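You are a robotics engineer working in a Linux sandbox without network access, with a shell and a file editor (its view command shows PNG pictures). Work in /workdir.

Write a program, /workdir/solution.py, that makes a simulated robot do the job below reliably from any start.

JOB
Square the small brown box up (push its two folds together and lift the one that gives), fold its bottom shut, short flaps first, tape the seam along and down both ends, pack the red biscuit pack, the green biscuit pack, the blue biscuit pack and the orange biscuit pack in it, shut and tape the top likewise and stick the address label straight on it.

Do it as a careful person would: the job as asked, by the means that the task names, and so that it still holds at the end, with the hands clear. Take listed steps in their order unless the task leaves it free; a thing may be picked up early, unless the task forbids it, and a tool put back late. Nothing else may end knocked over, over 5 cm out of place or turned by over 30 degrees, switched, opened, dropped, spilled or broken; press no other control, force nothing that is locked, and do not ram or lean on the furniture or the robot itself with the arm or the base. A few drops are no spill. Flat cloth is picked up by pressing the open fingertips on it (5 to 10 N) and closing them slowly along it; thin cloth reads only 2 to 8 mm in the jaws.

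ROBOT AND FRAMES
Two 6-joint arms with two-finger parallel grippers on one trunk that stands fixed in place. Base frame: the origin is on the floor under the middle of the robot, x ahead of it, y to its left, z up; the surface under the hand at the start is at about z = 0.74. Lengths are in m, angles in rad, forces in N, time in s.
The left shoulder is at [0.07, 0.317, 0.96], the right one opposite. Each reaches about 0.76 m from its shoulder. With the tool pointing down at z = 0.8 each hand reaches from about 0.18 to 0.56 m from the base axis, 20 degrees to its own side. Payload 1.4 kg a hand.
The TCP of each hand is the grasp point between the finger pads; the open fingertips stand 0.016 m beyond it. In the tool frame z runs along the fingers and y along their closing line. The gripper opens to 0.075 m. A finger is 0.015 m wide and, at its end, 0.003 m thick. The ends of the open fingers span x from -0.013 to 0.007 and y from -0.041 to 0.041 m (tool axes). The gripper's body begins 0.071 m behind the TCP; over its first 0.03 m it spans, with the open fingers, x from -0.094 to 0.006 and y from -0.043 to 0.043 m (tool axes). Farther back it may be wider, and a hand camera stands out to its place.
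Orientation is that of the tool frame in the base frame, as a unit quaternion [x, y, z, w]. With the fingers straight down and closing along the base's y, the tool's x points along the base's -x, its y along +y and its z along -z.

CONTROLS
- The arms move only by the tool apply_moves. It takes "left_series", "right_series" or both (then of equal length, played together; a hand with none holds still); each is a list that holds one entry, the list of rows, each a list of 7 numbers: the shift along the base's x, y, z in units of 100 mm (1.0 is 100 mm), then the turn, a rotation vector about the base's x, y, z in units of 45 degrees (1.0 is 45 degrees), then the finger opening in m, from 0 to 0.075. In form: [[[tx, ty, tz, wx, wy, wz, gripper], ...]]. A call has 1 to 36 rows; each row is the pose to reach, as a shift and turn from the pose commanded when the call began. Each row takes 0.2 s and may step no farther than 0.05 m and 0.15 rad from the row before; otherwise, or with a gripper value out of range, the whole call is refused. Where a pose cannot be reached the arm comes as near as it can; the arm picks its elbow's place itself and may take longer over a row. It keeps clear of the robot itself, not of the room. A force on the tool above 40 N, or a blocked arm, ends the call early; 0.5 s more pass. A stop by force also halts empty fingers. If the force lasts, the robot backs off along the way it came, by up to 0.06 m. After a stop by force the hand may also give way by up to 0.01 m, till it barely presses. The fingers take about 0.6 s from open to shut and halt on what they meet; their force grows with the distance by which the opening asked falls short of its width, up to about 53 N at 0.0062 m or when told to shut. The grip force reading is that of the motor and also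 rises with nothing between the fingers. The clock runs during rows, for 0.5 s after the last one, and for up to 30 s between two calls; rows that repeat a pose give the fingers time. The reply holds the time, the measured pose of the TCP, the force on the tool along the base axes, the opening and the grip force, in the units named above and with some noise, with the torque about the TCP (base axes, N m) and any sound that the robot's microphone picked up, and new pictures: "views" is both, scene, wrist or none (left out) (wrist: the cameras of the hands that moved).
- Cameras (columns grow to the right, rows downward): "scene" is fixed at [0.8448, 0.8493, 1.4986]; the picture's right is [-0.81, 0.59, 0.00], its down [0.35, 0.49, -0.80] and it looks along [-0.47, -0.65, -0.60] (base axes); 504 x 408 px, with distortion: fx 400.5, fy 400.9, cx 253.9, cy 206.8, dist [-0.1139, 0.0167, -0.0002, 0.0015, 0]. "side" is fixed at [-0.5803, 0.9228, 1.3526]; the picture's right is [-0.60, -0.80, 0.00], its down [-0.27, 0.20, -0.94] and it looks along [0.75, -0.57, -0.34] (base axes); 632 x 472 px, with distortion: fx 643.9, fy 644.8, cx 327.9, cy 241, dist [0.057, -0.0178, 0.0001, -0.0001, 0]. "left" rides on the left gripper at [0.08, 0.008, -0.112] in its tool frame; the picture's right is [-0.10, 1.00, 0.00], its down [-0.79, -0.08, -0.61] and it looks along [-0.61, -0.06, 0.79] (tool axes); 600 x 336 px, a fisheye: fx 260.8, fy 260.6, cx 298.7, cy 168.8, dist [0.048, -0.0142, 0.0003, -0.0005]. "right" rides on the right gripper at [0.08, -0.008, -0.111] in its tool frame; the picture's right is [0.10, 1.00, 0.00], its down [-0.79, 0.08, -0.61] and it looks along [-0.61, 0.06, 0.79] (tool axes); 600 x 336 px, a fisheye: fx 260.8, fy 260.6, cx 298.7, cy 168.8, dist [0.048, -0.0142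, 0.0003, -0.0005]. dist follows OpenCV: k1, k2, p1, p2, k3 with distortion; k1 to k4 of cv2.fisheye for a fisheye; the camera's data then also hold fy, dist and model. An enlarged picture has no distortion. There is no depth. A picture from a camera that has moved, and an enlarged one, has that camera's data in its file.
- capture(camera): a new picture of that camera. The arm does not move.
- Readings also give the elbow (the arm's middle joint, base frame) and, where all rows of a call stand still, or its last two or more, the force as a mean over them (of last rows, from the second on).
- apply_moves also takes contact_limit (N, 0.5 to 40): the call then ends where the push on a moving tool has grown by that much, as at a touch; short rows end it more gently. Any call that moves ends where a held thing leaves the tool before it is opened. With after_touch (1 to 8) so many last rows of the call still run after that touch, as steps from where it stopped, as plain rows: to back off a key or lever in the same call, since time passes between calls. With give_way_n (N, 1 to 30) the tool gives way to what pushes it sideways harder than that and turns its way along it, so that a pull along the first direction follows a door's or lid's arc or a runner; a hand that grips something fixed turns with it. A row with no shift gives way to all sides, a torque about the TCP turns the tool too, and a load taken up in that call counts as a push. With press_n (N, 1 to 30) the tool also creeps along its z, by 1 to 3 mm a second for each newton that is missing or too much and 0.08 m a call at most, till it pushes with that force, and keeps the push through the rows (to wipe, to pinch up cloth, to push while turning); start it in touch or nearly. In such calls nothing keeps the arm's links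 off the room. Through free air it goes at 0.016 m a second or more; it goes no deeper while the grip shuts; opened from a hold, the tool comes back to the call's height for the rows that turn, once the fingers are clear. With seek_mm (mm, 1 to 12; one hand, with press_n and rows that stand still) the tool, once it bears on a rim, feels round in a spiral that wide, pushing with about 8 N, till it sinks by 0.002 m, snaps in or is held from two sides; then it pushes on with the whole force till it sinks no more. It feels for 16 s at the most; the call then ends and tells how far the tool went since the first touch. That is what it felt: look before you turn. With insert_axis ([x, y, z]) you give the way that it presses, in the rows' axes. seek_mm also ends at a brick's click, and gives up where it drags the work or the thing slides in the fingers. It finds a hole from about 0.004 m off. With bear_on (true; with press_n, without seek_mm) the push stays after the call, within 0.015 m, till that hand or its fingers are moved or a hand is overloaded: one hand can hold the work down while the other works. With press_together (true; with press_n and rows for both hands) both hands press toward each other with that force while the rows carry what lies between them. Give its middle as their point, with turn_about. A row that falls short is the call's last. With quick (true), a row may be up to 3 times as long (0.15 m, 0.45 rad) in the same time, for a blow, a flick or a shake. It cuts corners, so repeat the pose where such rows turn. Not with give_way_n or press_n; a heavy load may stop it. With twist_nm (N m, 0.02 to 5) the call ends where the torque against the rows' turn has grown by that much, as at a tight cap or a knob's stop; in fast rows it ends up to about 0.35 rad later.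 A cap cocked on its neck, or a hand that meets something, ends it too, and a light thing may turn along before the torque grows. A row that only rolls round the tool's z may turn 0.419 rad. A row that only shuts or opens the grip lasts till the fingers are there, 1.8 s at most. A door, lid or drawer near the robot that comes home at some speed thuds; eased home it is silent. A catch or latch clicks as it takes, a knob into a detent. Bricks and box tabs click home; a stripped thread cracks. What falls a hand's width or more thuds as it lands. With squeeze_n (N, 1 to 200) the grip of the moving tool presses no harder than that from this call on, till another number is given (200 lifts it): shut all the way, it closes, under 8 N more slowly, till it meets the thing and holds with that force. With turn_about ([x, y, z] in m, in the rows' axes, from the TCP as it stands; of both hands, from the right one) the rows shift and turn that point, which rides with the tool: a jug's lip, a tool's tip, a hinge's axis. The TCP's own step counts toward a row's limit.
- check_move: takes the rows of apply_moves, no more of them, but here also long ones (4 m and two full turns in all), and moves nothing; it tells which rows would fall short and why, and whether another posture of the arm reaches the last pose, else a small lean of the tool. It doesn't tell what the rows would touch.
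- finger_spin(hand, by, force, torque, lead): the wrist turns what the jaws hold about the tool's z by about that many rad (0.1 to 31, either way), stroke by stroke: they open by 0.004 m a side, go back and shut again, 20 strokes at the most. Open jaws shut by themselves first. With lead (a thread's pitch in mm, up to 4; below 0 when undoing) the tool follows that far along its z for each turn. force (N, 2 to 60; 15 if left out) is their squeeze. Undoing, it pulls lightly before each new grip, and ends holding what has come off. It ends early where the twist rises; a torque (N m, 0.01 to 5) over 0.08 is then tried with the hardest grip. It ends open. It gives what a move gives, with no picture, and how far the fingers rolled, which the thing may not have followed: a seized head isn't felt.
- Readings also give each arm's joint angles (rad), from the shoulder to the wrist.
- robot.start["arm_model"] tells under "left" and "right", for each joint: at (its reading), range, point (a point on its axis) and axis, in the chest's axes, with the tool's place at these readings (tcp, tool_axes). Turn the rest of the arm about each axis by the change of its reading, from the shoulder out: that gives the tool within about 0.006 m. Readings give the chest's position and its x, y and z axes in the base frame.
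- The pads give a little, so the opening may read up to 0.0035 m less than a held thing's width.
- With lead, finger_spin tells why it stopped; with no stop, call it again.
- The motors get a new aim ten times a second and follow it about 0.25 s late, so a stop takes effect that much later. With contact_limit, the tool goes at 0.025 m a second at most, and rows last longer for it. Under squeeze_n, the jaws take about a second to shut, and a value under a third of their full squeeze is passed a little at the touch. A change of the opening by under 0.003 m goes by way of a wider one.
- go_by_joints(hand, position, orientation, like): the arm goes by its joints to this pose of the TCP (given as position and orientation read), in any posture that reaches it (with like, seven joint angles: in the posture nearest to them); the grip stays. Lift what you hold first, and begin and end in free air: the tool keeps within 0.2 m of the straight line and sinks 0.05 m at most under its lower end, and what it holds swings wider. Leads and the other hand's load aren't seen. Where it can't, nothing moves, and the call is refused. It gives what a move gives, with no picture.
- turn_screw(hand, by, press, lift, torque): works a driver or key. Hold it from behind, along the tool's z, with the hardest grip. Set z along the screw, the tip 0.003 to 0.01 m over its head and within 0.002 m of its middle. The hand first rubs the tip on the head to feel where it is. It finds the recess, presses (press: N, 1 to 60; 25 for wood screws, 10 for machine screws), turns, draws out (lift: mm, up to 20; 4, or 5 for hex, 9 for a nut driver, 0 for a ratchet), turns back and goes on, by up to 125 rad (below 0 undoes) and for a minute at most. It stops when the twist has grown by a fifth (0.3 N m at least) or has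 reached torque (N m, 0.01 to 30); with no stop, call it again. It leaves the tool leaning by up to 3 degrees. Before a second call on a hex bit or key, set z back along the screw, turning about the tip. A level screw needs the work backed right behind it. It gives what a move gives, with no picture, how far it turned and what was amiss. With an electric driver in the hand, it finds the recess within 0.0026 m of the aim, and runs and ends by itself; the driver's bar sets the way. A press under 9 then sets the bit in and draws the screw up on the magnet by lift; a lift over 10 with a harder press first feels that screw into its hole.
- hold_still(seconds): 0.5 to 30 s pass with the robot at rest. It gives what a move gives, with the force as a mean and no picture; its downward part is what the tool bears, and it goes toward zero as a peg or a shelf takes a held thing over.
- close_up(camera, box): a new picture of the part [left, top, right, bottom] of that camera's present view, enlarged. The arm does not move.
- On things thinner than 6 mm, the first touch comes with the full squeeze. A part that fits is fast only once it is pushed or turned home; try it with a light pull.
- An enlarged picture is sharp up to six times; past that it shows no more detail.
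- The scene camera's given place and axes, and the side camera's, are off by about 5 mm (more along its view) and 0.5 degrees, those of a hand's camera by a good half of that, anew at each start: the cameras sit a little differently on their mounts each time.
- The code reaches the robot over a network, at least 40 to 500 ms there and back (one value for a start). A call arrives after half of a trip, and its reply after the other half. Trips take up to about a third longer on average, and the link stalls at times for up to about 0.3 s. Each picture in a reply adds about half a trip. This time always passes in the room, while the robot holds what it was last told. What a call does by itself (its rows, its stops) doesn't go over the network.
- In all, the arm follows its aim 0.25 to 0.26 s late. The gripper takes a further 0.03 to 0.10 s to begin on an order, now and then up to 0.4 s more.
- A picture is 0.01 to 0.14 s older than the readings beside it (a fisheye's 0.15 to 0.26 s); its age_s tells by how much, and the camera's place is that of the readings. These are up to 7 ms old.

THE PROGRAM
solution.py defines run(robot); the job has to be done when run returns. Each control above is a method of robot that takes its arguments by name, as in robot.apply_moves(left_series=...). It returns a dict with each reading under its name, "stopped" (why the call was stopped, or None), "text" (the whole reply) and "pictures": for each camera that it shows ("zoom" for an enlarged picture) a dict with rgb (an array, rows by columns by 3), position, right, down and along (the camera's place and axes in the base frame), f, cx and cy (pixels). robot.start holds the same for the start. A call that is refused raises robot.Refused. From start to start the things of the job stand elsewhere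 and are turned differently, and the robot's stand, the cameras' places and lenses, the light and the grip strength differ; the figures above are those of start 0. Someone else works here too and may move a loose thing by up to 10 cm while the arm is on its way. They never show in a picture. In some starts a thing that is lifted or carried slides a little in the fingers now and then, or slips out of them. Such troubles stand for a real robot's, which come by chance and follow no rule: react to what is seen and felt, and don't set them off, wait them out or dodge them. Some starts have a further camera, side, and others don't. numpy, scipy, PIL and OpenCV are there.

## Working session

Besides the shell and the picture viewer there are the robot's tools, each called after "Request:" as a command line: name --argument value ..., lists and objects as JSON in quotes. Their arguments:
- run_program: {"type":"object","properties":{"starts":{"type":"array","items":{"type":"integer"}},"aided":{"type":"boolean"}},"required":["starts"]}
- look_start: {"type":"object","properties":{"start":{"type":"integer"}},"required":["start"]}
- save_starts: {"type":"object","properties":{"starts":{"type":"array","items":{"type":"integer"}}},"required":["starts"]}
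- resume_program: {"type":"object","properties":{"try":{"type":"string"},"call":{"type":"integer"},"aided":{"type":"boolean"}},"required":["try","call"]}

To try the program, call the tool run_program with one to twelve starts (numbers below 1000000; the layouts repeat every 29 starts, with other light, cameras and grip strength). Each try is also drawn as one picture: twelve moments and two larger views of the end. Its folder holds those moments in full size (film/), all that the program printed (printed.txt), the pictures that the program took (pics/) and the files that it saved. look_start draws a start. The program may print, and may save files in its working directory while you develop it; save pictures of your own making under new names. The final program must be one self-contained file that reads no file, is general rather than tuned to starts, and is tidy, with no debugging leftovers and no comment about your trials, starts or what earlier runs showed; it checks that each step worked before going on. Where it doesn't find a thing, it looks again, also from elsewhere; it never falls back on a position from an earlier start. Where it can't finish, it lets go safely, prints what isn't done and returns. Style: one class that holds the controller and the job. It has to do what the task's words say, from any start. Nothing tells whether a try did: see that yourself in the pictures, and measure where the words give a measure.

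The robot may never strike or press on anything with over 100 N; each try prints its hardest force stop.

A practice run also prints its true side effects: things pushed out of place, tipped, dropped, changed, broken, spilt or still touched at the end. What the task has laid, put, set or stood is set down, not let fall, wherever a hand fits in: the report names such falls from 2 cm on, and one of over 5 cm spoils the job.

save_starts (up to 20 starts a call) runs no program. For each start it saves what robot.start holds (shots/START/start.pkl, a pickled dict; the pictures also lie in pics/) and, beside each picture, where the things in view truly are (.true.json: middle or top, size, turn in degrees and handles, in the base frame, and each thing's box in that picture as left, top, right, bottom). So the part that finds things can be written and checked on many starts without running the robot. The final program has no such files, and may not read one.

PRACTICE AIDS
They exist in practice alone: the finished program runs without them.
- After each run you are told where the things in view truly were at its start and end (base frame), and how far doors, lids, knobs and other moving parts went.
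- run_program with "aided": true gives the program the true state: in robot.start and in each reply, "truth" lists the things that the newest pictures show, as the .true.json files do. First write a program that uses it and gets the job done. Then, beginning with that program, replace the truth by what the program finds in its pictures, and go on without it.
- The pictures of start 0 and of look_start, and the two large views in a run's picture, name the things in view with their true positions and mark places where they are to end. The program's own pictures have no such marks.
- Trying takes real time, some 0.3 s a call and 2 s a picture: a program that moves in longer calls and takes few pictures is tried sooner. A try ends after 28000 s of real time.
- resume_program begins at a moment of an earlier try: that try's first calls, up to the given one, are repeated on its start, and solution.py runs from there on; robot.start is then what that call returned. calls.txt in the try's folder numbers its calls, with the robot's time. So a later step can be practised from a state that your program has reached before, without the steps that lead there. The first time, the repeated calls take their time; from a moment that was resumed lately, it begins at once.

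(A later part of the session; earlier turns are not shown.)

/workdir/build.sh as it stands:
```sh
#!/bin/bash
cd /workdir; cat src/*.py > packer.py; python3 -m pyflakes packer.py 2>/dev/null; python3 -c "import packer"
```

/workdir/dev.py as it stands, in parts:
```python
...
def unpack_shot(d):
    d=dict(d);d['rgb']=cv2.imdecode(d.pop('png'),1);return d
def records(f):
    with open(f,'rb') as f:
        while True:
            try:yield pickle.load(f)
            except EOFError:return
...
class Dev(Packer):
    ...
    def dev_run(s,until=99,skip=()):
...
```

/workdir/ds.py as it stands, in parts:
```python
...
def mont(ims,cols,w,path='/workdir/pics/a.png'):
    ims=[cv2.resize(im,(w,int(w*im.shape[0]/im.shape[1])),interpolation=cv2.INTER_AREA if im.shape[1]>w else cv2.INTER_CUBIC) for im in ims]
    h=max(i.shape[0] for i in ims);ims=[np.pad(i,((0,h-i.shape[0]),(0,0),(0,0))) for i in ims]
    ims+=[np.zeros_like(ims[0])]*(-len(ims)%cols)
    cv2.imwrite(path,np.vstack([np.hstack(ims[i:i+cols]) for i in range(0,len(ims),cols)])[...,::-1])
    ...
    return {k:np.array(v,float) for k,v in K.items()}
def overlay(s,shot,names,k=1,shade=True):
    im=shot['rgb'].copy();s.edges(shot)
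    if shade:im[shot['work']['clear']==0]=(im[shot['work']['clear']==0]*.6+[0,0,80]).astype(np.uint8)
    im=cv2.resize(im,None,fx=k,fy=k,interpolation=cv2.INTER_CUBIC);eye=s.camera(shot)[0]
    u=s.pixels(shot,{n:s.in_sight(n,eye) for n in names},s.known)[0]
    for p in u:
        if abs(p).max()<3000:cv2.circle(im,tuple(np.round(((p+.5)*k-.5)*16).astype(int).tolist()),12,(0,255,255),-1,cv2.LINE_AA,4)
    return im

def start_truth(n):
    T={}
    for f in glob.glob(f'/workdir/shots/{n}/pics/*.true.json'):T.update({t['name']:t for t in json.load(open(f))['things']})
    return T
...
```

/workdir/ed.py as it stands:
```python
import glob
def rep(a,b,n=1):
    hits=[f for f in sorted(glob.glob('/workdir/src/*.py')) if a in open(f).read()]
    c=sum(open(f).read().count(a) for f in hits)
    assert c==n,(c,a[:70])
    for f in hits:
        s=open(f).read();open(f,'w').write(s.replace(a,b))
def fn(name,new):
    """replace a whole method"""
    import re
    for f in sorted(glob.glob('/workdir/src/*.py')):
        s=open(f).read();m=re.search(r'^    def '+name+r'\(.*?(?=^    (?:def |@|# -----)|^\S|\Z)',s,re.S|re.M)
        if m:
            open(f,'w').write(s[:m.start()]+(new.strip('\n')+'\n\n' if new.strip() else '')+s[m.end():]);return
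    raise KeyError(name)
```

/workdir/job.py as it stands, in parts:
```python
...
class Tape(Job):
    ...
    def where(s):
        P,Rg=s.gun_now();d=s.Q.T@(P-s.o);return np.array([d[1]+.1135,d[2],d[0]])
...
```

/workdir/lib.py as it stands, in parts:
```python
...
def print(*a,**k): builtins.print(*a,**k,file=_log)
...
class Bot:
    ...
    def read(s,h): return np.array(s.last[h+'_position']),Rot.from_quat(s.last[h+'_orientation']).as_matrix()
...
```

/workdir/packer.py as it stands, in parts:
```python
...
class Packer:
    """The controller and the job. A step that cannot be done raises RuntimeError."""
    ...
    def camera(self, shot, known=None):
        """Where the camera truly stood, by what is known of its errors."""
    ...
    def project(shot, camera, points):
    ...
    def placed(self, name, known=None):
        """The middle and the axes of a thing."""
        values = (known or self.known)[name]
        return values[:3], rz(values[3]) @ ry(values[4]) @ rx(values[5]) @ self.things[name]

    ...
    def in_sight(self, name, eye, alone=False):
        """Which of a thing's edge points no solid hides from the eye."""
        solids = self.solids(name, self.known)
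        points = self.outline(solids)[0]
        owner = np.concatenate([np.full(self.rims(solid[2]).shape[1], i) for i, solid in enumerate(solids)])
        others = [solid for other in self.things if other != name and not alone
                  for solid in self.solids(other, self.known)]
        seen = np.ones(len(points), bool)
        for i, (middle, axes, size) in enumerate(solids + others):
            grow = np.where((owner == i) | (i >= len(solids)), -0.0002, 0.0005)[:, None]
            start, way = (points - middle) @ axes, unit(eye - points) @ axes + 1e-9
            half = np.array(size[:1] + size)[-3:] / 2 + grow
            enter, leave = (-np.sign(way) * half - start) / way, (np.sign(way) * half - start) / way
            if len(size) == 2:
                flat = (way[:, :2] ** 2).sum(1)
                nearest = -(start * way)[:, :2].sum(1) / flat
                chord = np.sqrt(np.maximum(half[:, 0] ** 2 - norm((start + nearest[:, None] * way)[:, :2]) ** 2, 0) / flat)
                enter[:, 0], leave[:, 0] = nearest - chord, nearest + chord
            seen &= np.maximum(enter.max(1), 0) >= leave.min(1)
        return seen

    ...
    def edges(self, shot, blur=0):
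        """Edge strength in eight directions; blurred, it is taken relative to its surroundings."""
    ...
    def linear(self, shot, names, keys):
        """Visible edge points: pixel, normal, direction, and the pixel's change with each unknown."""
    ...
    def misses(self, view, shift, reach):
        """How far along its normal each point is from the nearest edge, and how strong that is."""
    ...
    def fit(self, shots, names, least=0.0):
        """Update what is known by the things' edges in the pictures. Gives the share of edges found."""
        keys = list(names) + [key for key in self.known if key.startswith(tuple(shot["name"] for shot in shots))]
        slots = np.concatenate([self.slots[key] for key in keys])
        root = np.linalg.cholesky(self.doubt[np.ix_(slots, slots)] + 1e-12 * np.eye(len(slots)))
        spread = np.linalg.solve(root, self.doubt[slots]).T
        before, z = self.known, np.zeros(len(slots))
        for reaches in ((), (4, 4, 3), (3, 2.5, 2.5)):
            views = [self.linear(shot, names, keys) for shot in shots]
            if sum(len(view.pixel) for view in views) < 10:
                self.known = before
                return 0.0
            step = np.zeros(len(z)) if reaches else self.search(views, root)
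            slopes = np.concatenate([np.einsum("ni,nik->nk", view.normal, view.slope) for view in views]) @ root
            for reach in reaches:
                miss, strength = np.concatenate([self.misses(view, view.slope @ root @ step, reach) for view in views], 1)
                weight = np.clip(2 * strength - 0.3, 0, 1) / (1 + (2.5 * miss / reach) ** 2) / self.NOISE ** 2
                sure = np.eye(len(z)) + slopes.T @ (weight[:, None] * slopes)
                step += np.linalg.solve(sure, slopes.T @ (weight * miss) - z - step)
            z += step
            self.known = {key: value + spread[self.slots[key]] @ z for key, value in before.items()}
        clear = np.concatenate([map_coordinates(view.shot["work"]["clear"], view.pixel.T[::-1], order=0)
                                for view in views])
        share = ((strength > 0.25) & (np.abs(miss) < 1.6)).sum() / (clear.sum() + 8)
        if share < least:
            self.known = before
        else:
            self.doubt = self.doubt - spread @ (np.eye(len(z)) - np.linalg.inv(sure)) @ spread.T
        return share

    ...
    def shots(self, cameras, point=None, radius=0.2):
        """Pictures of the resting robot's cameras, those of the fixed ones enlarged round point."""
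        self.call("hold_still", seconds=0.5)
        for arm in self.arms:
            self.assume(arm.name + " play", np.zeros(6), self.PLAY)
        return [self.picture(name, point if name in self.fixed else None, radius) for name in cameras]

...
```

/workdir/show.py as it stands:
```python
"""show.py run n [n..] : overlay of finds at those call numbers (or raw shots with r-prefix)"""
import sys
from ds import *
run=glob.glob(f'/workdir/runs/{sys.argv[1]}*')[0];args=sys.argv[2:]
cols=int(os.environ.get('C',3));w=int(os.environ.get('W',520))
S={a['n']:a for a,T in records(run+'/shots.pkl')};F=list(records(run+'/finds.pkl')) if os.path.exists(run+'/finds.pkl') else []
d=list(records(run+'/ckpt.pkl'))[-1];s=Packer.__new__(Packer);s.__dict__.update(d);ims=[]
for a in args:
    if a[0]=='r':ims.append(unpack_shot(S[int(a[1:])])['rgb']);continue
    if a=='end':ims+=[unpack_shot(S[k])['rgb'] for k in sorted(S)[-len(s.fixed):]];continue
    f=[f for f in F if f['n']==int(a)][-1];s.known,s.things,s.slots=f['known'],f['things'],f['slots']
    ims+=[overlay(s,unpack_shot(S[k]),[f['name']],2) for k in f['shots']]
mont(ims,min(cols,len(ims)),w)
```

```bash
cd /workdir && cat > l.sh <<'EOF'
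#!/bin/bash
# l.sh run : compact log
for r in /workdir/runs/$1*; do echo "### $r"; grep -v "heard: rip" $r/log.txt | cut -c1-${2:-170}; done
EOF
chmod +x l.sh; ./l.sh 058
```

```text
### /workdir/runs/058_start3
== 11 check_tape call 240 t=420
  [244] find box slr 0.69 3s at [449 18 863] ypr [60 -0 0] rack 1 up [89 89 89 89] | err [1 -0 -1] yaw -0.1 th 90 Bb=90 Fb=90 Ft=1 Lb=90 Lt=-0
  tape contrast [0.551 0.555 0.535 0.522 0.483   nan   nan   nan 0.234]
== 12 turn_across call 249 t=426
  [257] find box slr 0.61 3s at [443 22 863] ypr [11 -0 0] rack 0 up [89 89 89 89] | err [2 1 -1] yaw -0.1 th 90 Bb=90 Bt=1 Fb=90 Ft=0 Lb=90 Lt=-0 Rb=90 Rt=0
  [265] find box slr 0.64 3s at [441 25 864] ypr [7 0 0] rack 0 up [89 89 89 89] | err [2 2 -0] yaw 0.2 th 90 Bb=90 Fb=90 Lb=90 Lt=-0 Rb=90 Rt=0
== 13 lay_down call 265 t=450
  [270] find box slr 0.69 3s at [441 26 864] ypr [7 0 0] rack -0 up [89 89 89 89] | err [2 3 -0] yaw 0.2 th 90 Bb=90 Fb=90 Lb=90 Lt=-0 Rb=90 Rt=0
  [279] find box slr 0.84 1s at [450 33 818] ypr [1 -0 0] rack 1 up [90 90 90 90] | err [2 2 -1] yaw 0.4 th 90 Bb=90 Fb=90 Ft=-0 Lb=90 Lt=-0 Rb=90 Rt=0
== 14 set_upright call 279 t=475
  [284] find box slr 0.86 1s at [449 33 818] ypr [0 -0 0] rack 1 up [90 90 90 90] | err [2 2 -1] yaw 0.2 th 90 Bb=90 Fb=90 Ft=-0 Lb=90 Lt=-0 Rb=90 Rt=0
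  [293] find box slr 0.87 1s at [402 30 790] ypr [-0 0 0] rack 1 up [-0 0 -0 -1] | err [2 1 0] yaw -0.1 th 90 Bt=0 Ft=-0 Lb=90 Lt=1 Rb=90 Rt=0
== 15 fill call 293 t=495
  [297] find red l 0.78 0s at [390 400 767] ypr [16 -0 -0] | err [1.3 0.8 -0.0] yaw 0.3 tilt 0
  [305] find box sr 0.79 1s at [402 28 790] ypr [-0 0 -0] rack 0 up [-0 0 -0 -1] | err [2 -1 0] yaw -0.1 th 90 Bb=90 Bt=0 Ft=-0 Lt=1 Rt=0
  [307] find red l 0.71 0s at [399 72 966] ypr [-0 -0 0] | err [1.8 1.6 -1.6] yaw 1.2 tilt 8
FAILED error("OpenCV(4.12.0) /io/opencv/modules/imgproc/src/smooth.dispatch.cpp:618: error: (-215:Assertion failed) !_src.empty() in function 'GaussianBlur'\n") ['fill:12
```

```bash
cd /workdir && python3 - <<'EOF'
from ed import *
rep("            views = [self.linear(shot, names, keys) for shot in shots]\n","            views = [view for view in (self.linear(shot, names, keys) for shot in shots) if len(view.pixel) > 2]\n")
s=open('ds.py').read()
a=s.index('def overlay');b=s.index('def start_truth')
s=s[:a]+'''def overlay(s,shot,names,k=1,shade=True):
    im=shot['rgb'].copy();s.edges(shot)
    if shade:im[shot['work']['clear']==0]=(im[shot['work']['clear']==0]*.6+[0,0,80]).astype(np.uint8)
    im=cv2.resize(im,None,fx=k,fy=k,interpolation=cv2.INTER_CUBIC)
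    v=s.linear(shot,names,names)
    if len(v.pixel)<3:return im
    miss,st=s.misses(v,0,2.5)
    for p,ok in zip(v.pixel,(st>.25)&(abs(miss)<1.6)):
        cv2.circle(im,tuple(np.round(((p+.5)*k-.5)*16).astype(int).tolist()),12*k,(0,255,255) if ok else (255,0,0),-1,cv2.LINE_AA,4)
    return im

'''+s[b:]
open('ds.py','w').write(s)
EOF
./build.sh; C=3 W=560 python3 show.py 058 257 293
```

```text
(no output)
```

View /workdir/pics/a.png

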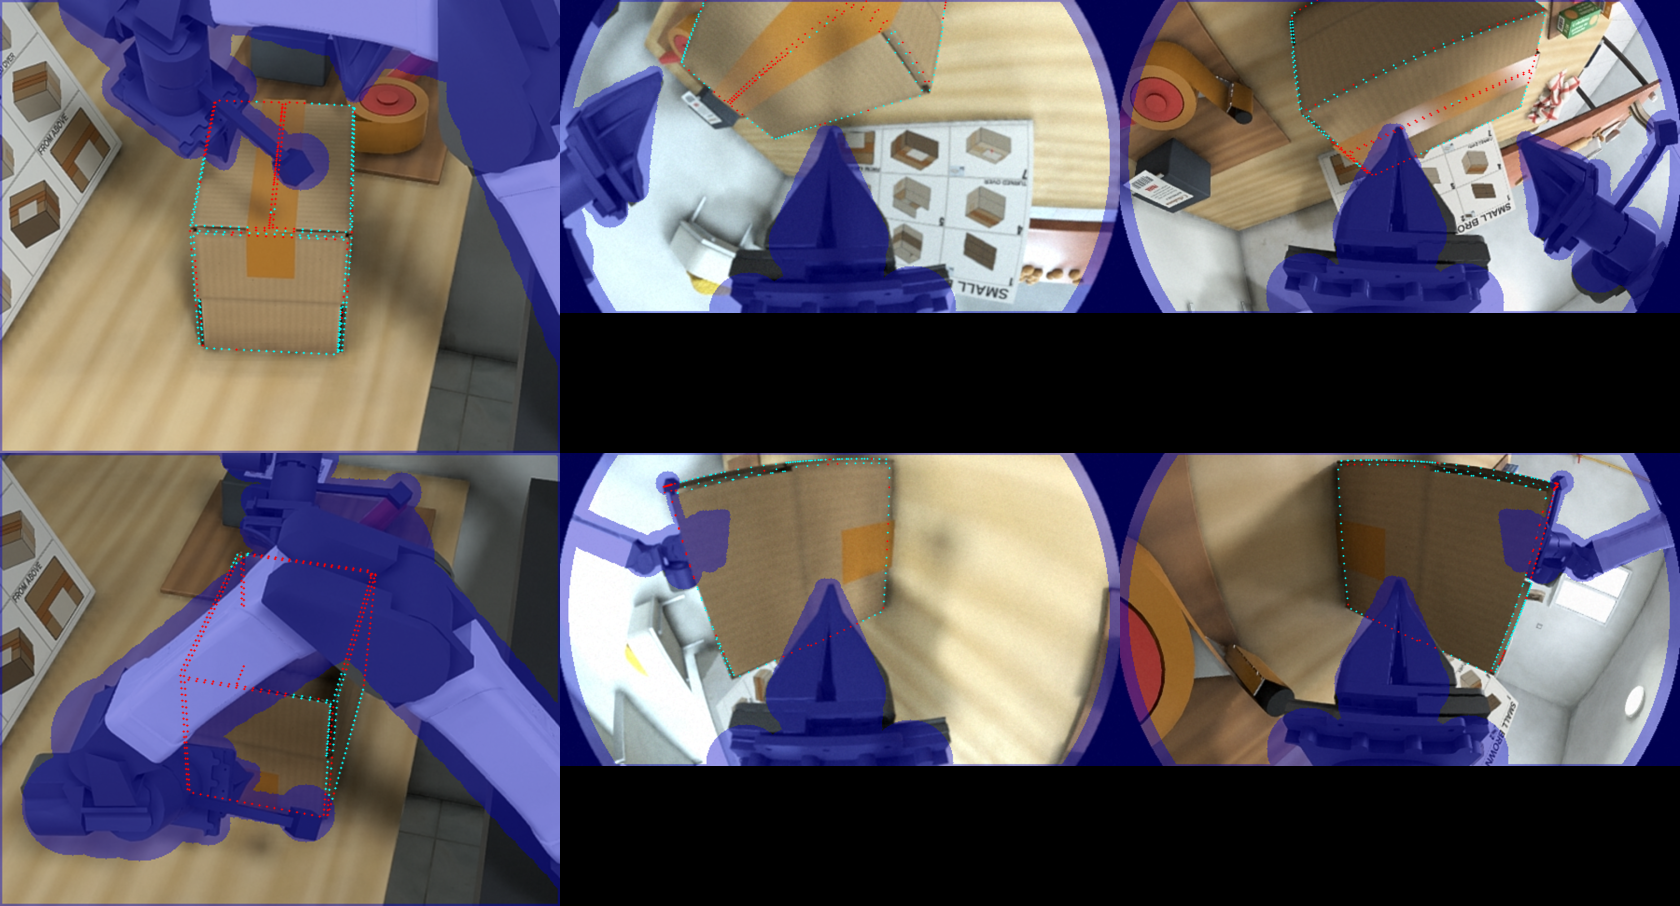

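```bash
cd /workdir && python3 - <<'EOF'
from ed import *
rep('''        seen = np.ones(len(points), bool)
''','''        seen = np.ones(len(points), bool)
        if name == "box":  # a shut seam shows no edge
            x, _, z = ((points - self.placed(name)[0]) @ self.placed(name)[1]).T
            seen = (np.abs(x) > 0.012) | (np.where(z > 0, *self.known[name][[7, 11]]) < 86)
''')
EOF
./build.sh; cat > res.sh <<'EOF'
#!/bin/bash
# res.sh run call [until] [extra python]
cat > /workdir/solution.py <<E
import sys
sys.path.insert(0,'/workdir')
from dev import *
def run(robot):
    s=Dev(robot,('$1',$2));${4:-pass};s.dev_run(${3:-99})
E
EOF
chmod +x res.sh; ./res.sh 058_start3 293
```

```text
(no output)
```

Request:
resume_program --try "058_start3" --call 293 --aided true

```text
start 3: the program ran to its end; ended at 864 s after 218 calls; force stops 0; side effects: none; picture: runs/059_start3/film.png
truly, at the start (base frame, m): small brown box middle [0.419, 0.136, 0.742], turned -91.0 degrees; red biscuit pack middle [0.389, 0.399, 0.767], turned 106.0 degrees; small brown box inside top [0.376, 0.136, 0.818], turned -91.0 degrees; green biscuit pack middle [0.478, 0.433, 0.767], turned 109.0 degrees; blue biscuit pack middle [0.338, 0.533, 0.767], turned 112.0 degrees; orange biscuit pack middle [0.427, 0.567, 0.767], turned 115.0 degrees; address label middle [0.5, -0.435, 0.823], turned -90.0 degrees; small brown box back bottom flap middle [0.331, -0.014, 0.751], turned to 0.0 degrees (shut 90.0, open 0.0); small brown box front bottom flap middle [0.332, 0.136, 0.742], turned to 0.1 degrees (shut 90.0, open 0.0); small brown box left bottom flap middle [0.336, 0.171, 0.748], turned to 0.0 degrees (shut 90.0, open 0.0); small brown box back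 wall middle [0.417, -0.014, 0.751], turned to 178.0 degrees (shut 90.0, open 0.0); small brown box left wall middle [0.419, 0.171, 0.748], turned to 2.0 degrees (shut 90.0, open 0.0); small brown box back top flap middle [0.504, -0.015, 0.751], turned to 0.0 degrees (shut 90.0, open 0.0); small brown box front top flap middle [0.505, 0.135, 0.742], turned to 0.1 degrees (shut 90.0, open 0.0); small brown box left top flap middle [0.501, 0.17, 0.748], turned to 0.0 degrees (shut 90.0, open 0.0); pack board middle [0.408, 0.483, 0.744], turned 21.0 degrees
truly, at the end (base frame, m): small brown box middle [0.47, 0.07, 0.79], turned -35.0 degrees; red biscuit pack middle [0.401, 0.073, 0.766], turned 148.0 degrees; green biscuit pack middle [0.492, 0.014, 0.766], turned 141.0 degrees; blue biscuit pack middle [0.37, 0.021, 0.766], turned 144.0 degrees; orange biscuit pack middle [0.455, -0.042, 0.766], turned 145.0 degrees; address label middle [0.5, -0.435, 0.823], turned -90.0 degrees; red tape gun middle [0.37, -0.327, 0.777], turned 72.0 degrees; small brown box left top flap middle [0.365, 0.049, 0.834], turned to 90.0 degrees (shut 90.0, open 0.0); small brown box left wall middle [0.334, 0.072, 0.79], turned to 90.4 degrees (shut 90.0, open 0.0); small brown box back wall middle [0.381, -0.055, 0.79], turned to 89.6 degrees (shut 90.0, open 0.0); small brown box back top flap middle [0.403, -0.024, 0.838], turned to 90.0 degrees (shut 90.0, open 0.0); small brown box front top flap middle [0.448, 0.039, 0.838], turned to 90.3 degrees (shut 90.0, open 0.0); tape board middle [0.455, -0.355, 0.744], turned -90.0 degrees; small brown box left bottom flap middle [0.365, 0.049, 0.745], turned to 89.7 degrees (shut 90.0, open 0.0); pack board middle [0.408, 0.483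, 0.744], turned 21.0 degrees; small brown box back bottom flap middle [0.403, -0.024, 0.742], turned to 90.0 degrees (shut 90.0, open 0.0)
truly, parts that move: small brown box back bottom flap turns from 90 (shut) to 0 (open) degrees: 0 at the start, 0 to 90.3 on the way, 90 at the end; small brown box front bottom flap turns from 90 (shut) to 0 (open) degrees: 0.1 at the start, 0.1 to 90.2 on the way, 90 at the end; small brown box left bottom flap turns from 90 (shut) to 0 (open) degrees: 0 at the start, 0 to 90 on the way, 89.7 at the end; small brown box back wall turns from 90 (shut) to 0 (open) degrees: 178 at the start, 89.5 to 178 on the way, 89.6 at the end; small brown box left wall turns from 90 (shut) to 0 (open) degrees: 2 at the start, 2 to 90.5 on the way, 90.4 at the end; small brown box back top flap turns from 90 (shut) to 0 (open) degrees: 0 at the start, 0 to 90.3 on the way, 90 at the end; small brown box front top flap turns from 90 (shut) to 0 (open) degrees: 0.1 at the start, -2.4 to 90.3 on the way, 90.3 at the end; small brown box left top flap turns from 90 (shut) to 0 (open) degrees: 0 at the start, -0.1 to 117.7 on the way, 90 at the end
FAILED RuntimeError('the tape does not cover the seam')
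```

```bash
cd /workdir && ./l.sh 059
```

```text
### /workdir/runs/059_start3
== 15 fill call 293 t=496
  [297] find red l 0.80 0s at [390 400 767] ypr [16 -0 -0] | err [1.5 0.9 -0.0] yaw 0.3 tilt 0
  [305] find box sr 0.80 1s at [402 28 790] ypr [-0 0 -0] rack 0 up [-0 0 -0 -1] | err [2 -1 0] yaw -0.0 th 90 Bb=90 Bt=0 Fb=90 Ft=-0 Lb=90 Lt=1 Rt=0
  [307] find red l 0.70 0s at [397 73 966] ypr [-1 -0 0] | err [2.3 1.9 -0.4] yaw 0.6 tilt 8
  [315] find red sl 0.78 0s at [437 84 767] ypr [-1 -0 -0] | err [0.6 2.3 0.6] yaw 1.7 tilt 0
  [318] find green l 0.86 0s at [481 434 767] ypr [19 -0 -0] | err [3.1 1.1 -0.2] yaw 0.2 tilt 0
  [326] find box sr 0.78 1s at [402 28 790] ypr [-0 0 -0] rack -0 up [-0 0 -0 -0] | err [2 -1 -0] yaw -0.0 th 90 Bb=90 Bt=0 Ft=-0 Lt=1 Rb=90 Rt=0
  [328] find green l 0.76 0s at [394 -21 973] ypr [0 0 1] | err [2.3 -0.4 -1.5] yaw 0.0 tilt 3
  [336] find green sl 0.84 0s at [437 -20 765] ypr [4 -0 -1] | err [1.9 0.4 -1.5] yaw -0.0 tilt 0
  [339] find blue l 0.79 0s at [339 536 767] ypr [23 -0 0] | err [1.1 3.4 -0.1] yaw 0.6 tilt 0
  [347] find box sr 0.81 1s at [402 27 790] ypr [-0 0 -0] rack -1 up [-0 0 -0 -0] | err [2 -2 -0] yaw 0.0 th 90 Bb=90 Bt=0 Fb=90 Ft=-0 Lt=1 Rt=0
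  [349] find blue l 0.73 0s at [397 73 966] ypr [-0 -0 0] | err [1.8 0.8 -0.4] yaw 1.2 tilt 8
  [357] find blue sl 0.84 0s at [382 83 767] ypr [-1 -0 -0] | err [1.8 1.5 0.8] yaw 0.4 tilt 0
  [360] find orange l 0.83 0s at [430 570 767] ypr [25 -0 -0] | err [2.9 2.5 -0.0] yaw 0.4 tilt 0
  [368] find box sr 0.79 1s at [402 26 790] ypr [-1 0 -0] rack -1 up [-0 0 -0 0] | err [2 -2 -0] yaw -0.0 th 90 Bb=90 Bt=0 Ft=-0 Lt=1 Rb=90 Rt=0
  [370] find orange l 0.74 0s at [395 -21 974] ypr [0 -0 1] | err [2.8 0.3 -0.9] yaw 1.1 tilt 3
  [378] find orange sl 0.91 0s at [375 -24 766] ypr [-1 0 -1] | err [1.4 1.1 -0.3] yaw -0.1 tilt 0
== 16 fold_shorts call 378 t=633
  [383] find box slr 0.85 1s at [400 30 790] ypr [-1 0 -0] rack -1 up [-1 0 -0 -0] | err [2 3 -0] yaw 0.1 th 90 Bb=90 Bt=0 Ft=-0 Lb=90 Lt=1 Rb=90 Rt=0
  [391] find box slr 0.75 2s at [400 27 790] ypr [-2 0 -0] rack -1 up [-3 62 2 62] | err [2 -0 0] yaw -0.2 th 90 Bb=90 Bt=0 Fb=90 Ft=-0 Lb=90 Lt=62 Rb=90 Rt=62
== 17 fold_longs call 391 t=655
  [399] find box slr 0.84 1s at [396 18 789] ypr [26 -0 -0] rack -0 up [-2 62 3 62] | err [1 0 -1] yaw -0.1 th 90 Bb=90 Bt=0 Fb=90 Ft=-2 Lb=90 Lt=62 Rt=62
  [410] find box slr 0.80 1s at [426 1 790] ypr [52 -0 -0] rack -0 up [53 88 2 89] | err [1 1 -0] yaw 0.5 th 90 Bb=90 Bt=0 Fb=90 Ft=53 Lb=90 Lt=87 Rt=88
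  [419] find box slr 0.81 1s at [427 8 789] ypr [55 -0 0] rack 0 up [29 90 91 91] | err [1 0 -1] yaw -0.0 th 90 Bb=90 Bt=90 Fb=90 Ft=30 Lb=90 Lt=90 Rt=90
  [427] find box slr 0.69 1s at [427 4 790] ypr [55 0 0] rack 1 up [89 88 89 88] | err [1 -3 -0] yaw 0.4 th 90 Bb=90 Bt=90 Fb=90 Ft=90 Lb=90 Lt=90 Rt=90
== 18 fetch_gun call 427 t=729
  [432] find gun sr 0.73 2s at [355 -427 777] ypr [71 0 -0] | err [0.3 -5.7 0.0] c [98.6 20.1 0.0]
  [438] find gun sr 0.70 0s at [359 -425 880] ypr [1 1 1] | err [4.2 -3.3 2.1] c [95.5 21.3 -3.5]
  [443] find gun sr 0.68 0s at [481 -209 1130] ypr [1 0 1] | err [0.5 0.9 3.4] c [97.0 17.0 0.3]
== 19 tape_seam call 443 t=759
  [448] find gun slr 0.56 1s at [587 -105 1084] ypr [1 -1 0] | err [0.1 0.8 3.0] c [97.1 17.2 0.9]
  [479] TEXT ['heard: snap, rip']
  [482] TEXT ['heard: snap, rip']
== 20 leave_gun call 484 t=824
  [485] TEXT ['heard: snap']
  [491] find gun sr 0.67 0s at [363 -428 877] ypr [-0 0 1] | err [3.3 -4.4 -0.1] c [97.5 20.6 -2.8]
  [498] find gun sr 0.72 2s at [358 -427 777] ypr [72 -0 0] | err [0.4 -5.4 0.1] c [99.2 19.6 -0.1]
== 21 check_tape call 500 t=860
  [504] find box slr 0.80 1s at [426 8 790] ypr [55 -0 0] rack -0 up [89 89 89 89] | err [1 0 -0] yaw -0.1 th 90 Bt=90 Ft=90 Lb=90 Lt=90 Rt=90
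  tape contrast [ 0.498  0.459  0.424  0.381  0.391  0.362  0.404 -0.01  -0.009]
FAILED RuntimeError('the tape does not cover the seam') ['check_tape:93', 'check_tape:1189']
```

```bash
cd /workdir && awk -F'[][]' '$2>=444 && $2<=486' runs/059_start3/moves.txt | cut -c1-100; sed -n '/tape_seam/,/check_tape/p' runs/059_start3/log.txt | grep heard | tr '\n' ' '; C=3 W=600 python3 show.py 059 r506 r507 r508 448
```

```text
[444] tape_seam:1128 R [594 -103 1042] e[-2 -1 -1] 0° w22 F[-10 -2 -7]
[449] roll:1110 R [575 -91 988] e[1 -3 -1] 1° w22 F[2 -1 -0]
[450] roll:1110 R [558 -76 981] e[1 -1 -7] 1° w22 F[11 1 -5]
[451] roll:1110 R [556 -73 989] e[-0 -0 -4] 1° w22 F[5 0 -7]
[452] roll:1110 R [551 -73 993] e[-1 -1 -4] 1° w22 F[12 -1 -5]
[453] roll:1110 R [551 -73 1004] e[-1 -2 -5] 1° w22 F[4 -4 -10]
[454] roll:1110 R [552 -72 1014] e[-1 -1 -8] 1° w22 F[4 -4 -8]
[455] roll:1110 R [554 -70 1026] e[1 -0 -8] 1° w22 F[4 -4 -9]
[456] roll:1110 R [554 -73 1032] e[2 -2 -6] 1° w22 F[-0 -2 -9]
[457] roll:1110 R [557 -73 1057] e[1 0 -7] 1° w22 F[0 1 -9]
[458] roll:1110 R [532 -57 1060] e[4 -2 -5] 1° w22 F[10 2 -2]
[459] roll:1110 R [528 -56 1056] e[3 -3 -7] 1° w22 F[9 2 -3]
[460] roll:1110 R [527 -52 1055] e[4 -1 -3] 1° w22 F[4 -0 0]
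[461] roll:1110 R [526 -53 1055] e[4 -1 0] 1° w22 F[8 3 -1]
[462] roll:1110 R [515 -51 1053] e[2 -2 -9] 2° w22 F[8 1 0]
[463] roll:1110 R [507 -41 1053] e[3 -3 -9] 1° w22 F[8 2 2]
[464] roll:1110 R [507 -41 1053] e[3 -6 -9] 2° w22 F[6 0 5]
[465] step_aside:1121 L [454 98 889] e[5 2 -2] 2° w0 F[-7 0 -0]
[466] step_aside:1123 L [461 65 852] e[-1 3 0] 1° w0 F[0 3 13]
[467] roll:1110 R [472 -13 1055] e[5 -5 -8] 2° w22 F[6 2 2]
[468] roll:1110 R [429 18 1053] e[5 -5 -9] 2° w22 F[6 4 1]
[469] roll:1110 R [352 70 1039] e[3 -5 -12] 3° w22 F[2 -0 4]
[470] roll:1110 R [283 121 1014] e[2 -5 -13] 3° w22 F[-1 -7 -1]
[471] roll:1110 R [247 148 997] e[3 -7 -14] 3° w22 F[1 -8 -1]
[472] roll:1110 R [237 157 997] e[3 -5 -14] 2° w22 F[1 -9 -0]
[473] roll:1110 R [236 157 999] e[3 -4 -11] 2° w22 F[2 1 -4]
[474] roll:1110 R [208 176 1011] e[-0 -0 -3] 0° w22 F[0 -8 -4]
[475] roll:1110 R [209 169 1001] e[-0 0 -10] 1° w22 F[0 8 -6]
[476] roll:1110 R [210 167 977] e[-1 1 -6] 1° w22 F[-2 1 0]
[477] roll:1110 R [213 161 972] e[-3 0 -9] 1° w22 F[-2 8 -6]
[478] roll:1110 R [215 161 974] e[-3 1 -7] 1° w22 F[-3 8 -7]
[479] roll:1110 R [216 160 967] e[-1 -1 -3] 1° w22 F[-3 3 0]
[480] roll:1110 R [216 160 954] e[0 -1 -0] 0° w22 F[-3 4 -0]
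[481] roll:1110 R [216 160 940] e[-0 -0 -2] 1° w22 F[-3 4 1]
[482] roll:1110 R [237 145 957] e[-1 -0 -4] 1° w22 F[-5 9 -8]
[483] roll:1110 R [238 146 956] e[-1 -0 -7] 1° w22 F[-0 -2 -9]
[484] roll:1110 R [210 166 962] e[1 -0 -2] 0° w22 F[1 -8 -3]
[485] leave_gun:1165 R [456 -183 1144] e[2 0 -3] 1° w22 F[-5 0 -10]
[486] leave_gun:1167 L [482 85 900] e[3 -3 -1] 1° w0 F[-9 0 -0]
  [452] TEXT ['heard: rip, snap, rip']   [453] TEXT ['heard: rip']   [455] TEXT ['heard: rip']   [462] TEXT ['heard: rip']   [467] TEXT ['heard: rip']   [468] TEXT ['heard: rip']   [469] TEXT ['heard: rip, rip, rip']   [470] TEXT ['heard: rip']   [479] TEXT ['heard: snap, rip']   [481] TEXT ['heard: rip']   [482] TEXT ['heard: snap, rip']   [485] TEXT ['heard: snap'] 
```

View /workdir/pics/a.png

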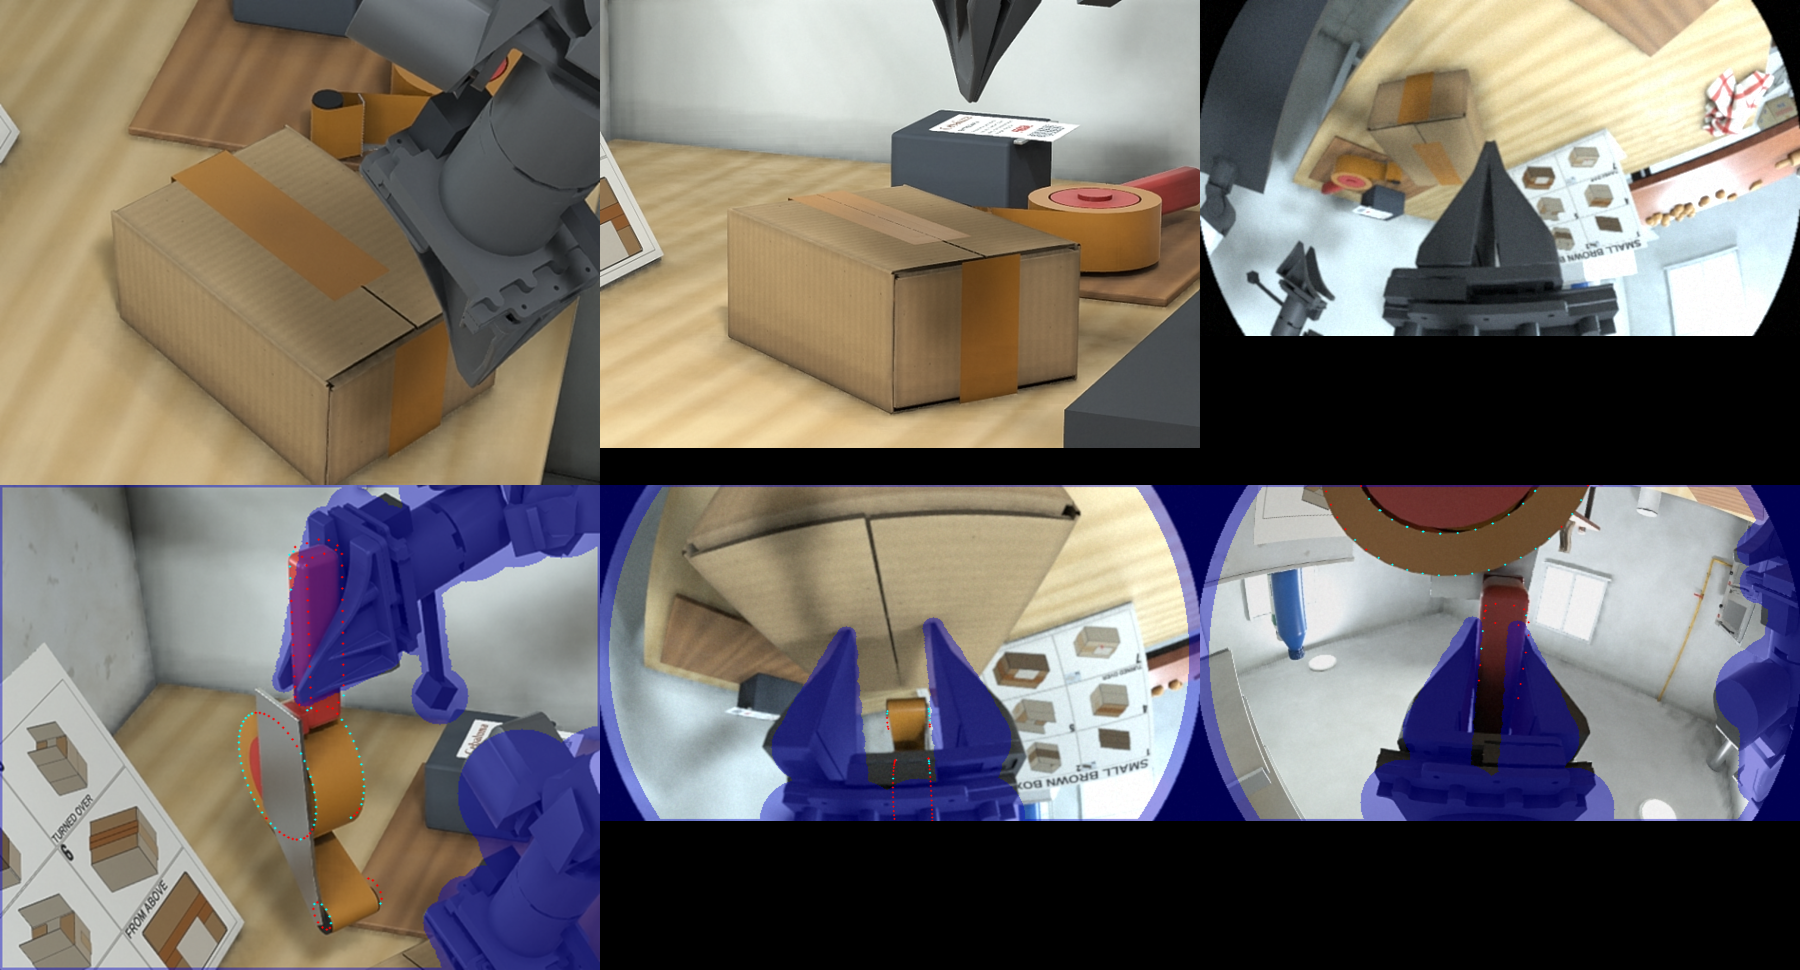

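```bash
cd /workdir && python3 - <<'EOF'
from ds import *
ims=[]
def crop(run,n,i,k):
    S={a['n']:a for a,T in records(f'runs/{run}/shots.pkl')};f=[f for f in records(f'runs/{run}/finds.pkl') if f['n']==n][-1]
    d=list(records(f'runs/{run}/ckpt.pkl'))[-1];s=Packer.__new__(Packer);s.__dict__.update(d);s.known,s.things,s.slots=f['known'],f['things'],f['slots']
    sh=unpack_shot(S[f['shots'][i]]);return s,sh
# orthographic views of the gun in its own frame
for run,n,i,z in(('057_start3',99,0,.024),('057_start3',99,1,.024),('059_start3',498,0,.024),('059_start3',498,1,.024)):
    s,sh=crop(run,n,i,1);m,A=s.placed('gun')
    Y,X=np.meshgrid(np.arange(.1,-.07,-.0004),np.arange(-.07,.27,.0004),indexing='ij')
    u=s.project(sh,s.camera(sh),m+np.stack([X,Y,0*X+z],-1)@A.T).astype(np.float32)
    im=cv2.remap(sh['rgb'],u[...,0],u[...,1],cv2.INTER_CUBIC).copy()
    for x in np.arange(-.05,.26,.05):
        for y in np.arange(-.05,.1,.05):cv2.drawMarker(im,(int((x+.07)/.0004),int((.1-y)/.0004)),(0,255,255),0,10)
    ims.append(im)
mont(ims,2,850)
EOF
```

```text
(no output)
```

View /workdir/pics/a.png

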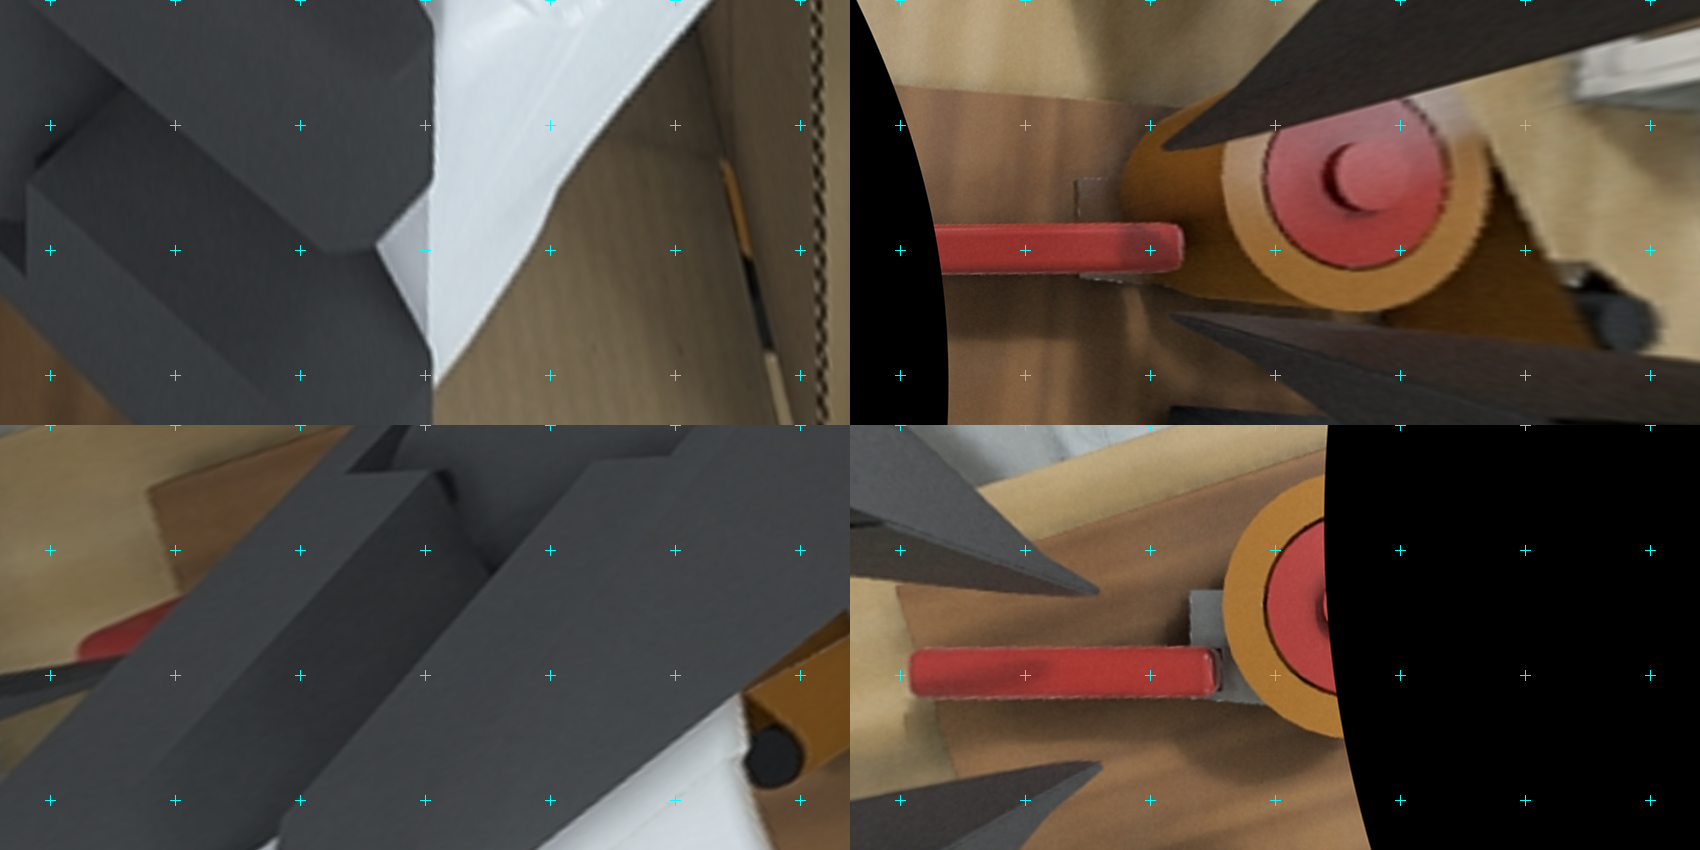

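```bash
cd /workdir && cat >> ds.py <<'EOF'
def found(run,n,i=0):
    run=glob.glob(f'/workdir/runs/{run}*')[0]
    S={a['n']:a for a,T in records(f'{run}/shots.pkl')};f=[f for f in records(f'{run}/finds.pkl') if f['n']==n][-1]
    d=list(records(f'{run}/ckpt.pkl'))[-1];s=Packer.__new__(Packer);s.__dict__.update(d);s.known,s.things,s.slots=f['known'],f['things'],f['slots']
    return s,[unpack_shot(S[k]) for k in f['shots']],f
EOF
python3 - <<'EOF'
from ds import *
ims=[]
for run,n,i,z in(('059',448,0,-.029),('057',181,0,-.029),('059',448,0,.029),('057',4,0,.026)):
    s,sh,f=found(run,n);sh=sh[i];m,A=s.placed('gun');print((s.camera(sh)[0]-m)@A)
    Y,X=np.meshgrid(np.arange(.1,-.07,-.0004),np.arange(-.07,.27,.0004),indexing='ij')
    u=s.project(sh,s.camera(sh),m+np.stack([X,Y,0*X+z],-1)@A.T).astype(np.float32)
    im=cv2.remap(sh['rgb'],u[...,0],u[...,1],cv2.INTER_CUBIC).copy()
    for x in np.arange(-.05,.26,.05):
        for y in np.arange(-.05,.1,.05):cv2.drawMarker(im,(int((x+.07)/.0004),int((.1-y)/.0004)),(0,255,255),0,10)
    ims.append(im)
mont(ims,2,850)
EOF
```

```text
[-0.513 -0.802 -0.593]
[-0.408 -0.79  -0.616]
[-0.513 -0.802 -0.593]
[-0.019  1.161  0.777]
```

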